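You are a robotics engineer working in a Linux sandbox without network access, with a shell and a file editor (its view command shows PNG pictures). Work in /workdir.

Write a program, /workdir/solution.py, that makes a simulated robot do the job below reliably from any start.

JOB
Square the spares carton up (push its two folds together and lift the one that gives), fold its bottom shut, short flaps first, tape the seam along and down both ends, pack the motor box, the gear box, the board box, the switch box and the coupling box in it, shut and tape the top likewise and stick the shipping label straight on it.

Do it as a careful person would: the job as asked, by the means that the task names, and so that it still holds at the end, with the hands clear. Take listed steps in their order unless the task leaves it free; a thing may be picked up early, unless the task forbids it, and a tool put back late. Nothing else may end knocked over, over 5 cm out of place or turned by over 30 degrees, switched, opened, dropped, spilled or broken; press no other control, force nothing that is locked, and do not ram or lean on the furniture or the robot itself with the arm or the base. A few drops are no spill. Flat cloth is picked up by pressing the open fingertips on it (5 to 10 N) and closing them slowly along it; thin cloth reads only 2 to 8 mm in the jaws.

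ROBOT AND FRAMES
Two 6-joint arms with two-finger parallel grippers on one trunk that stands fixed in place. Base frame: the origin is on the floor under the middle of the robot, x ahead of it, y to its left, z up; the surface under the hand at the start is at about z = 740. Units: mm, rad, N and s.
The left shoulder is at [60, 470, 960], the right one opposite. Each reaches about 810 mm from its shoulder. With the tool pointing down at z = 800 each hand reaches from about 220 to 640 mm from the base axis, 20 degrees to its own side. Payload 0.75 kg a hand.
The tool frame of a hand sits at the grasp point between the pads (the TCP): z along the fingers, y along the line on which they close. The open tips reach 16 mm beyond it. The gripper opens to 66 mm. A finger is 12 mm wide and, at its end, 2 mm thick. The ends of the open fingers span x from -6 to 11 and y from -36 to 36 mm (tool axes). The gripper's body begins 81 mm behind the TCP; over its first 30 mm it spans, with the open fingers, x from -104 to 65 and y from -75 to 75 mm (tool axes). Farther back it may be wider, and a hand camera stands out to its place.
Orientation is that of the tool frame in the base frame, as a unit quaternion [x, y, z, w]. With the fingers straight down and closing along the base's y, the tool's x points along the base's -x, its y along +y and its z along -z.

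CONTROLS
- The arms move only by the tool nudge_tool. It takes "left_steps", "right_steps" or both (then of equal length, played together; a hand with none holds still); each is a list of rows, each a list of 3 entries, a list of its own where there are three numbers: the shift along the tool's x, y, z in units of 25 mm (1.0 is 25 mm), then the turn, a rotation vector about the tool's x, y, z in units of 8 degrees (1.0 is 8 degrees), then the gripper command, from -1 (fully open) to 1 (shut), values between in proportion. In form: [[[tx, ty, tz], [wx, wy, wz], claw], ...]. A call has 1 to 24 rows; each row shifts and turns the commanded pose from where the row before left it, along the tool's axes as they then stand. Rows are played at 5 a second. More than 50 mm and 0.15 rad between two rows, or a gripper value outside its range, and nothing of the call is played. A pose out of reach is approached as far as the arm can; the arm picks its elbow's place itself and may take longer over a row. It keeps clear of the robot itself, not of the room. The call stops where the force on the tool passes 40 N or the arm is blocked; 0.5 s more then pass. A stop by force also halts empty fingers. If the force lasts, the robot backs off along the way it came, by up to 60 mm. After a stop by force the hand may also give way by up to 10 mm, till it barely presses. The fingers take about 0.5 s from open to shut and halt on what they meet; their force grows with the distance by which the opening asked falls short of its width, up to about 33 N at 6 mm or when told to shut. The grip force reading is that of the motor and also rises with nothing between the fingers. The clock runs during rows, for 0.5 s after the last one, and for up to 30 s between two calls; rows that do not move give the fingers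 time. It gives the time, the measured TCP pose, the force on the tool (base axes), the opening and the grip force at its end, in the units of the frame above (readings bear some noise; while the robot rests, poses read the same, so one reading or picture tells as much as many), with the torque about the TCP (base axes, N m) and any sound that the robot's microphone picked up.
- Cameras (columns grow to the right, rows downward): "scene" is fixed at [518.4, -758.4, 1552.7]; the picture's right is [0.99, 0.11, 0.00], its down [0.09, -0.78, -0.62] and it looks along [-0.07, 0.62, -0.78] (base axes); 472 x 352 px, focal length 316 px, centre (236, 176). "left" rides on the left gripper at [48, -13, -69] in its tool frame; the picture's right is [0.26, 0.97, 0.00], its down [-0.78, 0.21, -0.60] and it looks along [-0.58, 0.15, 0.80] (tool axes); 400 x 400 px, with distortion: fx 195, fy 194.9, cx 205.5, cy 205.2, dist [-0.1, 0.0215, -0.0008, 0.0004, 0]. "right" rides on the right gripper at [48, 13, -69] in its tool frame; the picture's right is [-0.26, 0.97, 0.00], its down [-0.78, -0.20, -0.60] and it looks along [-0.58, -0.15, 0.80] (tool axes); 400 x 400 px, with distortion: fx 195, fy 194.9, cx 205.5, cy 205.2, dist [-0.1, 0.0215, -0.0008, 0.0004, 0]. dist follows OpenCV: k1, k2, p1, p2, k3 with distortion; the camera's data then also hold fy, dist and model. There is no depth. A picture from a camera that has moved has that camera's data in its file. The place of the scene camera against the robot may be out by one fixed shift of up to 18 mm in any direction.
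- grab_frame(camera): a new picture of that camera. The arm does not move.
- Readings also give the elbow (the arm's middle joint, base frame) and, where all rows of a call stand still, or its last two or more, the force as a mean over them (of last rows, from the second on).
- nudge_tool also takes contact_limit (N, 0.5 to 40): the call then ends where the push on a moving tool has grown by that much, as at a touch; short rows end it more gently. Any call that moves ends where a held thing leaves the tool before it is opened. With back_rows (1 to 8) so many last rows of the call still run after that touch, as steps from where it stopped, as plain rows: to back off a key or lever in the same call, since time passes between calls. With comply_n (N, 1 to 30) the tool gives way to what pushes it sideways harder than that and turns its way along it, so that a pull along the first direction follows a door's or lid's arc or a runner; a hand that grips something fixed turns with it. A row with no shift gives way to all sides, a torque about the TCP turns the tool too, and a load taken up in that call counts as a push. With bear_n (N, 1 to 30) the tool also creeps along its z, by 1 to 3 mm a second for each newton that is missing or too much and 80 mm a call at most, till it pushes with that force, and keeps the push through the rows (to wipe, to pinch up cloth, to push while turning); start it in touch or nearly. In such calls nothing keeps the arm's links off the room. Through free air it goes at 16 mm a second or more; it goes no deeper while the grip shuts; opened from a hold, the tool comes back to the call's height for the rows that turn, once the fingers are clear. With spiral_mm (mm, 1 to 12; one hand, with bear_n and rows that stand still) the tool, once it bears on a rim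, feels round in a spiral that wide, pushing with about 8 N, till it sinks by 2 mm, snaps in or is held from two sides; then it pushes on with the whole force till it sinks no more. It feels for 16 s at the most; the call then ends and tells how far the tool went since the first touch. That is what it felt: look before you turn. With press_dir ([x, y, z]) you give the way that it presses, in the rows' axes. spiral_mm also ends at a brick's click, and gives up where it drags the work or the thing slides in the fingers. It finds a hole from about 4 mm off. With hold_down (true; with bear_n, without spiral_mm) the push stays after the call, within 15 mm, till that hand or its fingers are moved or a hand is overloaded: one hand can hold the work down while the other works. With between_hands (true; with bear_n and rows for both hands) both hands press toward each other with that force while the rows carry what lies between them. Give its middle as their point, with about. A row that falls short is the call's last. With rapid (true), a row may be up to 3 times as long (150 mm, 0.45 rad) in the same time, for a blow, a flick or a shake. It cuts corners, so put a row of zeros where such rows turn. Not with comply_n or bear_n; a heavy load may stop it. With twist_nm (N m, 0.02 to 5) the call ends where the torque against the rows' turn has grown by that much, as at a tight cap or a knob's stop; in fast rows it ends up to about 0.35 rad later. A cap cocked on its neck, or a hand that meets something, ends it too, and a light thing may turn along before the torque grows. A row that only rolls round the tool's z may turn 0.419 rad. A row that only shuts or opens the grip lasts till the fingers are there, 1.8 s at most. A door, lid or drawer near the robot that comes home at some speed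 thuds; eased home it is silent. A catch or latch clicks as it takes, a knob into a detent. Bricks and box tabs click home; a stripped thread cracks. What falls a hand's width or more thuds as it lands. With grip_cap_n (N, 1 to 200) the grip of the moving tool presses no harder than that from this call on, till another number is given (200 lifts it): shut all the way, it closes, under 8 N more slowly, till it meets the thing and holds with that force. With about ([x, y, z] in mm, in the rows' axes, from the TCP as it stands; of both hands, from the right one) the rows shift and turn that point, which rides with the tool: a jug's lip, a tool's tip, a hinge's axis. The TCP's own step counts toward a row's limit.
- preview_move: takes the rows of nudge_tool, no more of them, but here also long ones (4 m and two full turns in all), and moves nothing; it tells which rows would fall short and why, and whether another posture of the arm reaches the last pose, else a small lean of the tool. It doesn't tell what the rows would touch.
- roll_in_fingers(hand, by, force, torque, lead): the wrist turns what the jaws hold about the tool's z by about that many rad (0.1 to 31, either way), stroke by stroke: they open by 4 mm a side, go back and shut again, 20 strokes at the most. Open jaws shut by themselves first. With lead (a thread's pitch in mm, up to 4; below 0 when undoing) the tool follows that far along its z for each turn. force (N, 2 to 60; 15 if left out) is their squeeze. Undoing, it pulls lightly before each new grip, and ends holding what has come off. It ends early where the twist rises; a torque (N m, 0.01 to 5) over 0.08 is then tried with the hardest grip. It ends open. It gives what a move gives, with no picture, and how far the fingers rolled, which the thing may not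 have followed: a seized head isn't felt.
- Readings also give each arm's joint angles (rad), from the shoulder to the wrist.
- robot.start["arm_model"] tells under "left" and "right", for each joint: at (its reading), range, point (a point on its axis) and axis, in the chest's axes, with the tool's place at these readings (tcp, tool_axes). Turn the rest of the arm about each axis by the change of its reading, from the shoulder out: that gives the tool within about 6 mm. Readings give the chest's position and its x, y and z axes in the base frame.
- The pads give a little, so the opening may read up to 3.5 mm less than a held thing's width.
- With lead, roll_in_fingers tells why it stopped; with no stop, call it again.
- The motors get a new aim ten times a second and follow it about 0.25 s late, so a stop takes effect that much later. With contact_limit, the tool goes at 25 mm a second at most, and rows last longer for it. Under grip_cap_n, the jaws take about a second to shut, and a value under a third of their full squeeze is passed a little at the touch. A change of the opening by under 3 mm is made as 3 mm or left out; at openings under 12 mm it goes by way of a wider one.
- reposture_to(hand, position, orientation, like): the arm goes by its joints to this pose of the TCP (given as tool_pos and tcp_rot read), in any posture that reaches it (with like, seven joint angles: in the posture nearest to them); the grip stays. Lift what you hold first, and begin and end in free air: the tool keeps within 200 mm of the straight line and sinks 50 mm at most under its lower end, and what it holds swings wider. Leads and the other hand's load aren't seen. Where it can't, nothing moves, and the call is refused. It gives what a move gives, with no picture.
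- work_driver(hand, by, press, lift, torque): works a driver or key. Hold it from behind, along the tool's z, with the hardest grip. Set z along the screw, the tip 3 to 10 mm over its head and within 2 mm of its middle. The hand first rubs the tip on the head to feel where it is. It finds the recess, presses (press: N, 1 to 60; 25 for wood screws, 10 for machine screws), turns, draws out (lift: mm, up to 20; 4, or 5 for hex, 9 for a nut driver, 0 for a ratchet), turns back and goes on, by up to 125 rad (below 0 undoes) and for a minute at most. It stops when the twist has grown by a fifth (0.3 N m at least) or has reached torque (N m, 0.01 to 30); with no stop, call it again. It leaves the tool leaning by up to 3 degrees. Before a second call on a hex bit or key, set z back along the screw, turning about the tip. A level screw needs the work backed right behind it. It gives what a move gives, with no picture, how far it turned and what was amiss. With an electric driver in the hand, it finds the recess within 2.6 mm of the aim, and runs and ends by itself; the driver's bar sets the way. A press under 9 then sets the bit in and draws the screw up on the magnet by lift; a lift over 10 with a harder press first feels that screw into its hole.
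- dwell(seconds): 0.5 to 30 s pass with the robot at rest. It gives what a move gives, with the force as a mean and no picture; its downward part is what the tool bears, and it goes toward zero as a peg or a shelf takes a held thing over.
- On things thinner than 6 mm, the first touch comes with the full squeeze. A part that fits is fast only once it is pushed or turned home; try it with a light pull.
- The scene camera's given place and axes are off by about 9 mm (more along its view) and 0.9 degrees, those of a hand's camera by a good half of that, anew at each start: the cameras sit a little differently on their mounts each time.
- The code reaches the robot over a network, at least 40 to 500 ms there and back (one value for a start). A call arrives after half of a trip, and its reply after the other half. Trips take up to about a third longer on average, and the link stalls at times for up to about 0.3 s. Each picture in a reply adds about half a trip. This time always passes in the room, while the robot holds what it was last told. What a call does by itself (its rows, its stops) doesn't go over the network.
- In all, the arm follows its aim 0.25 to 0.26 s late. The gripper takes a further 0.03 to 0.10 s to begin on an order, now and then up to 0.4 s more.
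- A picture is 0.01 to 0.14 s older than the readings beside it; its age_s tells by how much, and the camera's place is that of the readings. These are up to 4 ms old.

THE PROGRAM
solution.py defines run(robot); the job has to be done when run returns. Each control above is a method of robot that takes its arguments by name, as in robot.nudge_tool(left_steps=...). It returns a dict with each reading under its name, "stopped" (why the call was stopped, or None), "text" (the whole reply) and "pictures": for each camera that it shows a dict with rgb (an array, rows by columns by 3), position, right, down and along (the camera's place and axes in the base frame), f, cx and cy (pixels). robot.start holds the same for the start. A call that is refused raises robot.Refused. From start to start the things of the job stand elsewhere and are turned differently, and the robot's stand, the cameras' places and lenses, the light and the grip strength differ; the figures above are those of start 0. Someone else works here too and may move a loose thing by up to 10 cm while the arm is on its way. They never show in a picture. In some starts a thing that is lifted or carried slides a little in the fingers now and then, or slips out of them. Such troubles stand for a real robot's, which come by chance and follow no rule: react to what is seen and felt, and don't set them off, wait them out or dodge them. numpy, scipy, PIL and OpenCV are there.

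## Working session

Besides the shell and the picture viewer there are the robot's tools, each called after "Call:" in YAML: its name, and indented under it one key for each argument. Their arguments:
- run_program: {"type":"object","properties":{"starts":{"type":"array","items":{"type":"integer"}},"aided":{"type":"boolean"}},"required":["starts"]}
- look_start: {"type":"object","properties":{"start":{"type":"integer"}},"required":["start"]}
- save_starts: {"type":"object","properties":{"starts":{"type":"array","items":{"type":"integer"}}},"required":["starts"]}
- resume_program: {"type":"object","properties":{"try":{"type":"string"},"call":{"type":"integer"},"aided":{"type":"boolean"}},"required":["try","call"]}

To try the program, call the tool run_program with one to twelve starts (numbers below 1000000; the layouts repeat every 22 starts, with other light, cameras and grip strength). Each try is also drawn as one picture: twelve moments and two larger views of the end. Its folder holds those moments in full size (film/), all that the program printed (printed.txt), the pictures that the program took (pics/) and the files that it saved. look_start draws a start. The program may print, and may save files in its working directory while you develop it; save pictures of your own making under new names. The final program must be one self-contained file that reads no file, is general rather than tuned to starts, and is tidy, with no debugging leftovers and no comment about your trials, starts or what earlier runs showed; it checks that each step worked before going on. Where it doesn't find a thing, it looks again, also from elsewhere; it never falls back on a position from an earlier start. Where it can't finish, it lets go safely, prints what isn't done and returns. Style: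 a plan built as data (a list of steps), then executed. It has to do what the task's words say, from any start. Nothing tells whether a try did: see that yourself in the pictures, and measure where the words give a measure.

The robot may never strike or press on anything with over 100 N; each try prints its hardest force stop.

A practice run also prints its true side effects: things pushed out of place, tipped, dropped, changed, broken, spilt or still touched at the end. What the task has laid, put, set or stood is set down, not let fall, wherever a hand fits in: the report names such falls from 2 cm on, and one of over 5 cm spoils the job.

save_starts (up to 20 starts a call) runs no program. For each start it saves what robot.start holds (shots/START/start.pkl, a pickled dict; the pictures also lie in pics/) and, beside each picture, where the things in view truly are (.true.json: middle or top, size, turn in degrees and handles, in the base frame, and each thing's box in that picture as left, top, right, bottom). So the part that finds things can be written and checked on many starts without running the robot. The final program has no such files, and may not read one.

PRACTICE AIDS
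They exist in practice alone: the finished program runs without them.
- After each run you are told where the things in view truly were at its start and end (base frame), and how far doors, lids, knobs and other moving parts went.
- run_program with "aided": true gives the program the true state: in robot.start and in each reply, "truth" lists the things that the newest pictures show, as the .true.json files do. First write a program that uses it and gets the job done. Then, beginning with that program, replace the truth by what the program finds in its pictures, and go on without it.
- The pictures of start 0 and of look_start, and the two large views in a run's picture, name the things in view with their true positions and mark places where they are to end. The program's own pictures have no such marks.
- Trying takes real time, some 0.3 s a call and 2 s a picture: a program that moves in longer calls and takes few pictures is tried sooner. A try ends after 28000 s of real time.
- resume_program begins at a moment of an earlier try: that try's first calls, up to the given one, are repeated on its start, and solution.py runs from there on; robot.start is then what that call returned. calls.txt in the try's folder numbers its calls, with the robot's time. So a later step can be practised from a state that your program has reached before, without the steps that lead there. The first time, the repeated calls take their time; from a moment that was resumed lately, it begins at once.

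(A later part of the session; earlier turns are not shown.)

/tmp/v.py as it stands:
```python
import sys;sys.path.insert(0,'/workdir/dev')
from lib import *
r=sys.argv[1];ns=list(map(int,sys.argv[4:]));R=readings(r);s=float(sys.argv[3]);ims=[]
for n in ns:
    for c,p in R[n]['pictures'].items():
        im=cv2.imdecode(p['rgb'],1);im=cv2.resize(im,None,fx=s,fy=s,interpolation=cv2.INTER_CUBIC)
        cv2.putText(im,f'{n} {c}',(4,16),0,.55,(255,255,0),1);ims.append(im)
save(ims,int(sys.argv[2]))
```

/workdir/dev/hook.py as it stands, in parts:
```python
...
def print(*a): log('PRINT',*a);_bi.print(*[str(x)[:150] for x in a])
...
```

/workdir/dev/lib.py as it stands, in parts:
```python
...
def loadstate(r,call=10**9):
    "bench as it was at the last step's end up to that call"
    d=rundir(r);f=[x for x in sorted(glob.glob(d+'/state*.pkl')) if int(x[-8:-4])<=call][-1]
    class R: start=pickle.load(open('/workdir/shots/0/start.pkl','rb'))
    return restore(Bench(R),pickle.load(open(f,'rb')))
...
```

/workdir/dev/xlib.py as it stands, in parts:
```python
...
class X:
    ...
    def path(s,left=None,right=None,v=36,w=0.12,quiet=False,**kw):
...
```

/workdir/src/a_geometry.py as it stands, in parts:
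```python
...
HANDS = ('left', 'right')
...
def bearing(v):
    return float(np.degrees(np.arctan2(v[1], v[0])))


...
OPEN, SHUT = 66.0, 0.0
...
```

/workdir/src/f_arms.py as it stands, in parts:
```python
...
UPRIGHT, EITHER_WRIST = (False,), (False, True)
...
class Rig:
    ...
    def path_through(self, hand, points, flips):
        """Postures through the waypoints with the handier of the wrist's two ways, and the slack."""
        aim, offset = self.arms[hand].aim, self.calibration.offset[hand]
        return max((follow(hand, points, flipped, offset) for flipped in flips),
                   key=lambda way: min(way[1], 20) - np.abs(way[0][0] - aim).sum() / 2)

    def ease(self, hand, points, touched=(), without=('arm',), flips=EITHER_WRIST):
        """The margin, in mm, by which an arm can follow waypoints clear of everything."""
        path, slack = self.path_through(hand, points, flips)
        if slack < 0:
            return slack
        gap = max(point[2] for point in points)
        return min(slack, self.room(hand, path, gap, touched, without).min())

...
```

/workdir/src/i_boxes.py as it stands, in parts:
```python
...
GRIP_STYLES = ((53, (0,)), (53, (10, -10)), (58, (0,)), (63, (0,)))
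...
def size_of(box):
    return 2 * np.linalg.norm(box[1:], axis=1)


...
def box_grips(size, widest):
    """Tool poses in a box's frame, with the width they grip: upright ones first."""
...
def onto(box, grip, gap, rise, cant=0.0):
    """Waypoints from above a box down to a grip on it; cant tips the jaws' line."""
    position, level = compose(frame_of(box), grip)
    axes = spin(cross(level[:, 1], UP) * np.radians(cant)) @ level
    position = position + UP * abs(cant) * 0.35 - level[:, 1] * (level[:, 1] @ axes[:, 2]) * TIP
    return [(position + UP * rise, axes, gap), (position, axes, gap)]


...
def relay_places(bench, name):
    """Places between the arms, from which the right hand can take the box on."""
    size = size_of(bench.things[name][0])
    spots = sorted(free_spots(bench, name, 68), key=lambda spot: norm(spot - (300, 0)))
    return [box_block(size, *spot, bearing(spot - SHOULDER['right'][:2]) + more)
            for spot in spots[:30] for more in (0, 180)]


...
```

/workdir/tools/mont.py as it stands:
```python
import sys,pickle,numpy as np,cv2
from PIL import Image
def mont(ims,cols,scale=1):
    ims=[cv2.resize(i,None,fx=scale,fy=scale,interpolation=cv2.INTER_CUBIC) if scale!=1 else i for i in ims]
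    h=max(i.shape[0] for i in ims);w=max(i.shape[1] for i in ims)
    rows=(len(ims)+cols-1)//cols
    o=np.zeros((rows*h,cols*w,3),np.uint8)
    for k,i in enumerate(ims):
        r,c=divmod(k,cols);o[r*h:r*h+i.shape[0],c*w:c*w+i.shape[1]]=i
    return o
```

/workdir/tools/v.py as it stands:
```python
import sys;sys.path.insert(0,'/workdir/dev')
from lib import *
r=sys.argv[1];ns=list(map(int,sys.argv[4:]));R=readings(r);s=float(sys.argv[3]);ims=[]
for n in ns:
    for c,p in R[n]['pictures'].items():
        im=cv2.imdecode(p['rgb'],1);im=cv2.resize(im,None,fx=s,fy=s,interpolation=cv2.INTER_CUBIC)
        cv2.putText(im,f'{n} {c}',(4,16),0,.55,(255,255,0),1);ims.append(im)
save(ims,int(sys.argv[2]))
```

```bash
cd /workdir; for s in 0 1 2 3 4 5 6 7 9 10 11; do echo -n "s$s "; grep TRIAL runs/103_start$s/log.txt | awk '{printf "%s ", $0}' | sed -E 's/TRIAL //g; s/\[ ?-?[0-9.]+ +-?[0-9.]+ +-?[0-9.]+\]//g; s/\.0//g; s/  +/ /g'; echo; done; awk '/== spread/{p=1} p' runs/103_start0/log.txt | head -12 | cut -c1-260; awk '/== square the/{p=1} p' runs/103_start4/log.txt | head -9 | cut -c1-200;  awk '/== square the/{p=1} p' runs/103_start6/log.txt | grep -B6 -m1 PRINT | cut -c1-220
```

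```text
s0 A [2, 2] 2 B [2, 2, 2, 2] 2 C [2, 2, 2, 2] 2 D [2, 7.8, 7.9, 8.2] 2 E [2, 2, 2, 2] 2 F [2, 7.9, 8, 8.1] 2 
s1 B [2, 2, 2, 2] 2 C [2, 2, 2, 2] 2 D [2, 2, 2, 2] 2 E [2, 2, 2, 2] 2 F [2, 2, 2, 2] 2 A [2, 2] 2 
s2 C [2, 2, 2, 2] 2 D [2, 2, 2, 2.1] 2 E [2, 2, 7.8, 7.8] 2 F [2, 2, 2, 2] 2 A [2, 2] 2 B [2, 2, 2, 2] 2 
s3 D [2, 8.3, 8.3, 8.5] 2 E [2, 2, 2, 7.8] 2 F [2, 2, 2, 2] 2 A [2, 2] 2 B [2, 2, 2, 2] 2 C [2, 2, 2, 2] 2 
s4 E [2, 2, 8.3, 8.5] 2 F [2, 7, 7.1, 7.3] 2 A [2, 2] 2 B [2, 2, 2, 2] 2 C [2, 2, 2, 2] 2 D [2, 7.8, 7.9, 7.9] 2 
s5 F [2, 2, 2, 2] 2 A [2.4, 7.8] 2 B [2, 2, 2, 2] 2 C [2, 2, 2, 8.2] 2 D [2, 2, 2, 2] 2 E [2, 2, 2, 2] 2 
s6 A [8.400000000000006, 8.5] 2 B [2, 2, 8.599999999999994, 8.900000000000006] 2 C [2, 2, 8.5, 8.599999999999994] 2 D [2, 2, 2, 2] 2 [ 0. -11. 12.] E [2, 2, 8.4, 8.7] 2 F [2, 2, 2, 2] 2 
s7 B [2, 2, 2, 2] 2 C [2, 2, 2, 2] 2 D [2, 7.5, 7.8, 7.9] 2 E [2, 2, 2, 2] 2 F [2, 6.9, 7.6, 7.6] 2 A [2, 2] 2 
s9 D [2, 2.5, 8.5, 8.7] 2 E [2, 2, 2, 2] 2 F [2, 8.1, 8.2, 8.4] 2 A [2, 2] 2 B [2, 2, 2, 2] 2 C [2, 2, 2, 2] 2 
s10 E [2, 2, 2, 2] 2 F [2, 2, 2, 2] 2 A [7.6, 7.7] 2 B [2, 2, 8, 8.1] 2 C [2, 2, 2, 2] 2 D [2, 2, 2, 2] 2 
s11 F [2, 2, 2, 2] 2 A [2, 2] 2 B [2, 2, 2, 2] 2 C [2, 2, 2, 2] 2 D [2, 2, 2, 2] 2 E [2, 2, 2, 2] 2 
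== spread the long flaps () call 278 t490
  #279 see [ 428.8 -137.5  135.3   48. ] -> [ 428.8 -137.5  135.3   48. ] front [ 342.5 -143.9  877.5] | truth  [340, -147, 876] y-45.0 t90; backW 130; frontT 2; leftW 50; rightW 50
  #283 see [ 428.8 -137.5  135.3   48. ] -> [ 428.9 -136.9  135.2   48.5] front [ 342.6 -143.7  877.5] | truth  [340, -147, 876] y-45.0 t90; backW 130; frontT 2; leftW 50; rightW 50
#284 t507 pinch_flap:1845 flare_long_flaps:2026 | l lag(-1,2,-3) r0 g65.5 F(0,0,0) est(-1,1,0) rd11
    snap 285:  [340, -147, 876] y-45.0 t90; backW 130; frontT 2; leftW 50; rightW 50
#286 t510 pinch_flap:1845 flare_long_flaps:2026 | l lag(0,3,-1) r0 g65.5 F(0,0,0) est(0,0,-2) rd17
    snap 287:  [340, -152, 879] y-46.0 t88; backW 146; leftW 34; rightW 34
#288 t513 grip:1154 pinch_flap:1846 | l lag(-1,2,-1) r0 g0.0 F(0,0,0) est(0,0,-1) rd14
    snap 289:  [342, -149, 876] y-46.0 t90; backW 144; leftW 36; rightW 36
PRINT trouble in "spread the long flaps": the fingers did not get the flap
#290 t516 back_off:2655 | l lag(0,0,-3) r0 g30.0 F(0,0,0) est(0,0,1) rd14
  #293 see [ 428.9 -136.9  135.2   48.5] -> [ 429.2 -160.9  134.6   34.4] front [ 344.3 -146.1  877.5] | truth  [342, -149, 876] y-46.0 t90; rightW 36
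== square the carton and stand it up () call 267 t379
  #268 see [ 431.6 -192.4   95.3    2. ] -> [ 434.  -188.1   94.5   -3.4] front [ 434.  -188.1  742. ] | truth backW 178; leftW 2
  #271 see [ 434.  -188.1   94.5    2. ] -> [ 434.  -188.1   94.5   -4. ] front [ 434.  -188.1  742. ] | truth backW 178; leftW 2
#272 t383 go:1825 | l lag(-2,0,0) r0 g0.0 F(0,0,0) est(0,0,-1) rd13 | r lag(-1,0,-1) r0 g0.0 F(0,0,0) est(-1,0,1) rd2
#273 t389 go:1825 | l lag(5,4,1) r0 g0.0 F(1,-7,-3) est(2,-12,-6) rd16 | r lag(0,3,1) r0 g0.0 F(-1,15,0) est(-1,13,-1) rd16
#274 t390 go:1825 | l lag(5,4,1) r0 g0.0 F(1,-9,-3) est(2,-14,-6) rd19 | r lag(2,3,2) r1 g0.0 F(-1,18,0) est(-2,17,-1) rd21
#275 t392 go:1825 | l lag(6,4,1) r0 g0.0 F(0,-4,-3) est(2,-9,-5) rd12 | r lag(4,-13,2) r2 g0.0 F(-1,8,0) est(-2,12,0) rd15
#276 t396 go:1825 | l lag(0,-1,-1) r0 g0.0 F(0,0,0) est(0,0,0) rd16 | r lag(0,0,-1) r0 g0.0 F(0,0,0) est(-1,0,2) rd6
PRINT trouble in "square the carton and stand it up": the fold did not give
  #262 see [ 452.  -197.   114.7    2. ] -> [ 452.1 -196.9  114.7    0.2] front [ 452.1 -196.9  742. ] | truth  [451, -200, 742] y-65.0 t0; backW 178; leftW 2
#263 t392 go:1825 | l lag(-3,-1,-1) r1 g0.0 F(0,0,0) est(0,1,0) rd12 | r lag(1,-1,2) r0 g0.0 F(0,0,0) est(1,0,-1) rd4
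#264 t397 go:1825 | l lag(0,1,-1) r0 g0.0 F(3,-7,-3) est(3,-6,-3) rd13 | r lag(-3,-4,3) r1 g0.0 F(-6,13,0) est(-2,14,-3) rd19
#265 t398 go:1825 | l lag(0,1,-1) r0 g0.0 F(4,-8,-3) est(4,-8,-3) rd17 | r lag(-3,-2,4) r1 g0.0 F(-8,16,0) est(-3,17,-4) rd21
#266 t401 go:1825 | l lag(0,0,-1) r0 g0.0 F(2,-4,-3) est(2,-4,-3) rd5 | r lag(-2,0,4) r1 g0.0 F(-3,7,0) est(-1,7,-3) rd12
#267 t406 go:1825 | l lag(0,0,0) r0 g0.0 F(0,-1,-1) est(2,-3,-1) rd10 | r lag(1,1,5) r0 g0.0 F(-1,1,0) est(1,1,-3) rd11
PRINT trouble in "square the carton and stand it up": the left arm cannot follow its way
```

```bash
cd /workdir; tail -22 runs/103_start8/log.txt | cut -c1-230; cat > /tmp/b8.py <<'E'
import sys;sys.path.insert(0,'/workdir/dev')
from lib import *
f=sorted(glob.glob('runs/103_start8/state*'))[-1];b=loadstate('103_start8',int(f[-8:-4]))
name='switch box';box=b.things[name][0];print(box[0],bearing(box[1]),size_of(box),b.label)
for hand in HANDS:
  for widest,cants in GRIP_STYLES[:3]:
    r=[]
    for grip,width in box_grips(size_of(box),widest):
        for cant in cants:
            way=onto(box,grip,OPEN,70,cant);e=b.ease(hand,way,['table'],('arm',name),UPRIGHT);r.append((round(e),round(b.path_through(hand,way,UPRIGHT)[1]),round(width),cant,round(np.degrees(np.arccos(-grip[1][2,2])))))
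    print(hand,widest,cants,sorted(r)[::-1][:4])
print(len(relay_places(b,name)))
E
python /tmp/b8.py; python tools/v.py 103_start8 3 1 $(grep -m1 STOP runs/103_start8/log.txt | sed -E 's/#([0-9]+).*/\1/' | awk '{print $1-2, $1-1, $1}')
```

```text
#163 t286 set_box_down:1584 | r lag(-2,2,-1) r1 g36.2 F(0,0,0) est(1,-1,0) rd9
#164 t288 grip:1154 set_box_down:1585 | r lag(-2,2,-1) r0 g51.2 F(0,0,0) est(1,-1,0) rd4
#165 t290 set_box_down:1587 | r lag(-1,1,-2) r0 g51.2 F(0,0,0) est(1,-1,1) rd5
#166 t291 set_box_down:1588 | r lag(-1,-1,0) r0 g51.2 F(0,0,0) est(1,-1,1) rd5
   cpu 1 site None
MARK 166
   boxes board box [370, -872, 751] y128.0 t0; coupling box [457, -825, 755] y-41.0 t0; motor box [367, -748, 763] y-42.0 t0; switch box [547, 206, 753] y-90.0 t0
== clear the boxes off the work place () call 166 t291
PRINT trouble in "clear the boxes off the work place": the switch box has been moved
#173 t308 take_box:1552 | l lag(0,2,10) r1 g63.9 F(0,0,0) est(6,-4,-7) rd36
#174 STOP ['settle:1166', 'take_box:1553', 'carry_box:1593'] stopped in row 2 (left hand): the force on the tool passed its limit at 40 N (th [-5.1  2.5  2.9]
PRINT trouble in "clear the boxes off the work place": stopped in row 2 (left hand): the force on the tool passed its limit at 40 N (the readings are from after the stop); the commanded pose is now the measured one
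#175 t312 back_off:2655 | l lag(3,-4,14) r2 g66.0 F(0,0,0) est(-1,1,-5) rd15
PRINT trouble in "clear the boxes off the work place": out of reach: switch box
PRINT trouble in "clear the boxes off the work place": out of reach: switch box
PRINT trouble in "clear the boxes off the work place": out of reach: switch box
PRINT trouble in "clear the boxes off the work place": out of reach: switch box
   cpu 1 site None
MARK 177
    snap 178:  [490, -175, 742] y-90.0 t0; backW 178
   boxes board box [370, -872, 751] y128.0 t0; coupling box [457, -825, 755] y-41.0 t0; gear box [490, -734, 756] y-31.0 t0; motor box [367, -748, 763] y-42.0 t0; switch box [580, 146, 753] y-90.0 t0
PRINT not done: clear the boxes off the work place; choose a site for the open tube; trial; square the carton and stand it up; spread the long flaps; fold the bottom shut; take the tape gun; tape the bottom; put the tape gun back;
[582.6 146.7 753. ] 90.45680154308597 [56. 40. 26.] [645.8 125.9  -0. ]
left 53 (0,) [(-26, 27, 40, 0, 34), (-26, 27, 40, 0, 34), (-26, 26, 40, 0, 44), (-26, 26, 40, 0, 44)]
left 53 (10, -10) [(-4, -4, 40, 10, 34), (-4, -4, 40, -10, 34), (-17, 12, 40, 10, 0), (-17, 12, 40, -10, 0)]
left 58 (0,) [(-1, 58, 56, 0, 44), (-1, 58, 56, 0, 44), (-1, 56, 56, 0, 34), (-1, 54, 56, 0, 54)]
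right 53 (0,) [(-99, -99, 40, 0, 54), (-99, -99, 40, 0, 54), (-111, -111, 40, 0, 44), (-111, -111, 40, 0, 44)]
right 53 (10, -10) [(-82, -82, 40, 10, 54), (-82, -82, 40, -10, 54), (-91, -91, 40, 10, 44), (-91, -91, 40, -10, 44)]
right 58 (0,) [(-99, -99, 40, 0, 54), (-99, -99, 40, 0, 54), (-111, -111, 40, 0, 44), (-111, -111, 40, 0, 44)]
60
```

View /workdir/v/a.png

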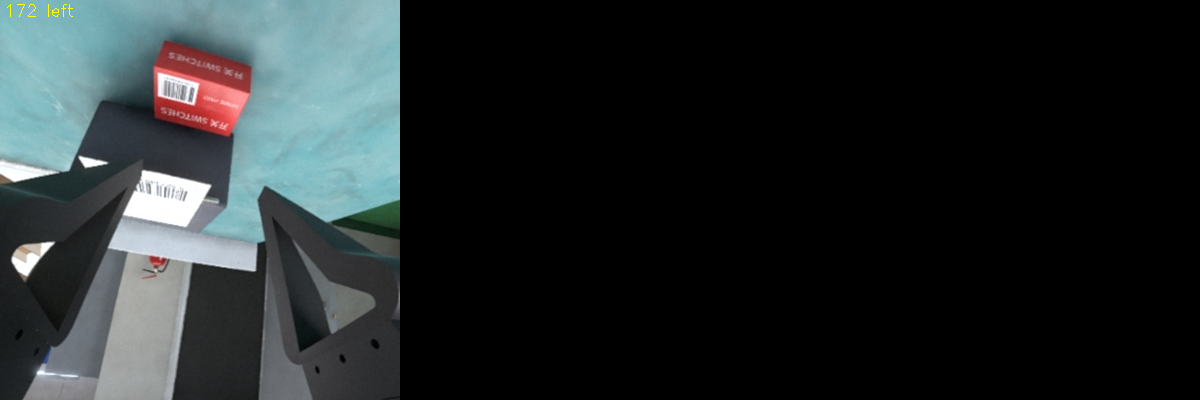

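```bash
cd /workdir; ls; wc -l src/*.py; ls dev | head -50; ls runs | tail -5
```

```text
dev
pics
runs
shots
solution.py
src
start0
tools
v
   301 src/a_geometry.py
   155 src/b_things.py
   225 src/c_vision.py
   133 src/d_calibration.py
   161 src/e_survey.py
   273 src/f_arms.py
   121 src/g_bench.py
    90 src/h_prepare.py
   201 src/i_boxes.py
   210 src/j_erect.py
   234 src/k_closing.py
   198 src/l_taping.py
    62 src/m_flip.py
    48 src/n_packing.py
   167 src/o_label.py
    62 src/y_site.py
    72 src/z_plan.py
  2713 total
b.py
cl.py
e1.py
e10.py
e11.py
e12.py
e13.py
e14.py
e15.py
e16.py
e17.py
e18.py
e19.py
e2.py
e20.py
e21.py
e22.py
e23.py
e24.py
e25.py
e26.py
e27.py
e28.py
e29.py
e3.py
e30.py
e31.py
e32.py
e33.py
e4.py
e40.py
e5.py
e6.py
e7.py
e8.py
e9.py
geo.py
gunlib.py
hook.py
lib.py
mk.py
mock.py
p
stand.py
starts.json
x1.py
x10.py
x11.py
x12.py
x13.py
103_start5
103_start6
103_start7
103_start8
103_start9
```

```bash
cd /workdir; cat src/j_erect.py
```

```text
# ------------------------------------------------ steps: squaring the carton

def lying_place(carton):
    return vec(*carton.wall('front')[0][:2], carton.yaw)


def see_lying(bench, free_hands=HANDS, doubt=(8, 8, 3, 8)):
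    """Find the lying carton anew; gives by how much it is off where it was thought to be."""
    before = lying_place(bench.carton)
    bench.see_carton(lambda v: Carton.lying(*v[:3], max(v[3], FLAT_OPENING)),
                     (*before, bench.carton.opening), doubt, free_hands)
    return norm((lying_place(bench.carton) - before) * (1, 1, 4))


def squaring_ways(carton):
    """Each hand's waypoints to close in on the two folds, squeeze them and raise the right one."""
    left, yaw = carton.axes[:, 0], carton.yaw
    origin = vec(*lying_place(carton)[:2], TABLE)

    def stop(clear, above, force, dip=50):
        axes = axes_zy(heading(yaw + 180, dip), left)
        point = origin + left * (LENGTH / 2 + BOARD + clear) + UP * above
        return point - axes[:, 2] * TIP, axes, SHUT, -left * force - UP * min(force, 3)

    def lift(opening, clear, above, force):
        axes = axes_zy(heading(yaw + 180, 86), left)
        fold = LENGTH / 2 + 3 + WIDTH * cos(opening)
        point = origin - left * (fold + clear) + UP * (max(WIDTH * sin(opening) - 4, 3) + above)
        return point - axes[:, 2] * TIP, axes, SHUT, left * force

    first = carton.opening
    openings = [first, max(first, 14)] + [a for a in (14, 25, 35, 50, 60, 70, 80, 91) if a > first]
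    forces = np.interp(openings, (14, 25, 35, 50, 70), (18, 14, 8, 3.5, 1.3))
    forces[:2] = np.minimum(forces[:2], 6)
    return {'left': [stop(14, 70, 0), stop(14, 12, 0), stop(11, -1, 0), stop(2, -1, 0.5)]
            + [stop(0, -1, force / 2, 50 - a / 20) for a, force in zip(openings, forces)],
            'right': [lift(first, 14, 70, 0), lift(first, 14, 12, 0), lift(first, 12, 0, 0),
                      lift(first, 2, 0, 0)]
            + [lift(a, 0, 0, force) for a, force in zip(openings, forces)]}


def tipping(lying, standing, clearance):
    """The tube on its way from lying to standing."""
    stages = []
    for centre, axes in [(lying.centre, lying.axes)] + blend((lying.centre, lying.axes),
                                                             (standing.centre, standing.axes), 6):
        tube = Carton(centre, axes)
        tube.centre = centre + UP * (TABLE + clearance - corners(tube.blocks())[..., 2].min())
        stages.append(tube)
    return stages[:-1] + [replace(standing, centre=standing.centre + UP * 12), standing]


def back_flap_grip(carton, gap=SHUT):
    return carton.pinch('back', carton.upper[3], 78, 52, gap, 73)


def standing_way(bench, lying):
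    """The left hand's waypoints to pinch the squared tube's top flap and stand it on the site."""
    obstacles = bench.loose(['carton']) + [PLATFORM]
    standing = Carton.standing(*bench.site)
    for clearance in (25, 55, 90):
        stages = tipping(lying, standing, clearance)
        room = min(room_between(tube.opened(opening).blocks(), obstacles)
                   for tube in stages[1:-1] for opening in (90, 60))
        if room > 15:
            break
    grip = back_flap_grip(lying, OPEN)
    return [drawn_back(grip, 70, OPEN), grip] + [back_flap_grip(tube) for tube in stages], room


def erecting_ease(bench, carton, floor):
    """The margin by which the lying carton can be squared and stood up; floor cuts it short."""
    blocks = carton.blocks()
    on_table = cell_value(bench.depth, corners(blocks[:4]).reshape(-1, 3)).min() + 10
    ease = min(on_table, room_between(blocks, bench.loose(['carton']) + [PLATFORM]))
    for hand, way in squaring_ways(carton).items():
        if ease > floor:
            ease = min(ease, bench.ease(hand, way, (), ('arm', 'carton', 'table')))
    if ease > floor:
        way, room = standing_way(bench, Carton.lying(*lying_place(carton), 90))
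        ease = min(ease, room, bench.ease('left', way, (), ('arm', 'carton')))
    return ease


def push_track(start, side, offset, slant, length):
    """The flat carton's places, and the fingertip's points, in a push on one of its four edges."""
    half = vec(LENGTH / 2 + WIDTH / 2 + BOARD, LONG_CREASE + FLAP, 0)
    contact = yawed(90 * side) @ vec(1, offset, 0) * half
    force = heading(90 * side + 180 + slant)
    rate = np.degrees(cross(contact, force)[2] / 150 ** 2)
    yaw = start[2]
    middle, track = vec(*start[:2], TABLE + 3) - heading(yaw) * WIDTH / 2, []
    for _ in range(length // 10 + 1):
        place = vec(*(middle + heading(yaw) * WIDTH / 2)[:2], yaw)
        track.append((place, middle + yawed(yaw) @ contact, heading(yaw + 90 * side)))
        middle, yaw = middle + yawed(yaw + rate * 5) @ force * 10, yaw + rate * 10
    return track


def pushing_way(track, roll):
    way = [(point + outward * 5 + UP * TIP, axes_zy(-UP, outward * roll), SHUT, -outward)
           for _, point, outward in track]
    before, after = shifted(way[0][:3], track[0][2] * 12), shifted(way[-1][:3], track[-1][2] * 10)
    return [shifted(before, UP * 70), before] + way + [after, shifted(after, UP * 70)]


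def squaring_place(bench):
    """The nearest place where both hands can work on the flat carton."""
    places = np.array(list(itertools.product(range(340, 521, 20), range(-300, -99, 20),
                                             range(80, 126, 9))), float)
    distances = np.linalg.norm((places - lying_place(bench.carton)) * (1, 1, 3), axis=1)
    for margin, place in itertools.product((12, 6, 3), places[np.argsort(distances)]):
        if erecting_ease(bench, Carton.lying(*place, FLAT_OPENING), margin) > margin:
            return place
    raise Failed('no place to square the carton')


def plan_push(bench, goal):
    """The hand, its waypoints and the carton's new place for the push that ends nearest to goal."""
    start, obstacles = lying_place(bench.carton), bench.loose(['carton'])
    least = min(room_between(bench.carton.blocks(), obstacles), 12) - 4
    tracks = [push_track(start, *push, 180) for push in itertools.product(
        range(4), np.linspace(-0.8, 0.8, 9), (0, -14, 14, -28, 28))]
    tracks = [track[:end] for track in tracks for end in range(2, len(track) + 1)]
    for track in sorted(tracks, key=lambda track: norm((track[-1][0] - goal) * (1, 1, 3)))[:400]:
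        for hand, roll in itertools.product(HANDS[::-1], (1, -1)):
            way = pushing_way(track, roll)
            if (bench.ease(hand, way, ['table'], ('arm', 'carton'), UPRIGHT) > 4
                    and all(room_between(Carton.lying(*place, FLAT_OPENING).blocks(), obstacles)
                            > least for place, _, _ in track[::-3])):
                return hand, way, track[-1][0]
    raise Failed('no way to push the flat carton')


def slide_carton(bench):
    """Push the flat carton to where both hands can work on it."""
    see_lying(bench)
    for _ in range(7):
        if erecting_ease(bench, bench.carton, 2) > 2:
            return
        hand, way, place = plan_push(bench, squaring_place(bench))
        bench.make_way(hand, way)
        bench.enter(hand, way, UPRIGHT)
        if see_lying(bench, ()) < 8:
            bench.move(hand, way[1:], 16)
            bench.put_carton(Carton.lying(*place, FLAT_OPENING))
            see_lying(bench, doubt=(14, 14, 6, 2))
    raise Failed('the flat carton does not slide to where it can be squared')


def square_carton(bench):
    """Push the two folds together and lift the right one till the walls stand square."""
    slide_carton(bench)
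    for hand, way in squaring_ways(bench.carton).items():
        bench.make_way(hand, way)
        bench.enter(hand, way)
    if see_lying(bench, ()) > 25:
        raise Failed('the carton has been moved')
    ways = squaring_ways(bench.carton)
    left = bench.carton.axes[:, 0]

    def go(stages, stride):
        bench.together({hand: way[stages] for hand, way in ways.items()}, stride)

    go(np.s_[1:2], 15)
    go(np.s_[2:7], 4)
    if bench.lag('right') @ left > 28:
        raise Failed('the finger slid off the fold')
    go(np.s_[7:9], 7)
    if bench.lag('right') @ left < -9:
        go(np.s_[5:0:-1], 10)
        raise Failed('the fold did not give')
    go(np.s_[9:], 8)
    bench.put_carton(Carton.lying(*lying_place(bench.carton), 90))
    bench.shift('left', left * 26 + UP * 3, 10)
    bench.shift('left', left * 34 + UP * 97, 25)
    see_lying(bench, (), (10, 10, 6, 8))
    if abs(bench.carton.opening - 90) > 15:
        raise Failed('the carton is not square')


def pinch_flap(bench, hand, grip):
    bench.move(hand, [grip], 15)
    bench.grip(hand, SHUT)
    if not 1 < bench.gap(hand) < 6.5:
        raise Failed('the fingers did not get the flap')


def stand_carton(bench):
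    """Take the squared tube by a flap and stand it on the site, its bottom flaps up."""
    way, left = standing_way(bench, bench.carton)[0], bench.carton.axes[:, 0]
    bench.enter('left', way)
    pinch_flap(bench, 'left', way[1])
    bench.shift('right', UP * 20 - left * 35)
    bench.shift('right', UP * 40 - left * 50)
    bench.rest('right')
    bench.move('left', way[2:-1], 20, 0.08)
    bench.move('left', [pushing(way[-1], -UP * 2)], 6)
    bench.put_carton(Carton.standing(*bench.site).opened(58))
    if bench.gap('left') < 1:
        raise Slipped('the carton is gone from the fingers')
    bench.move('left', [drawn_back(way[-1], 0, OPEN)] * 2 + [drawn_back(way[-1], 90, OPEN)], 15)
    see_standing(bench)


def erect_carton(bench):
    square_carton(bench)
    stand_carton(bench)
```

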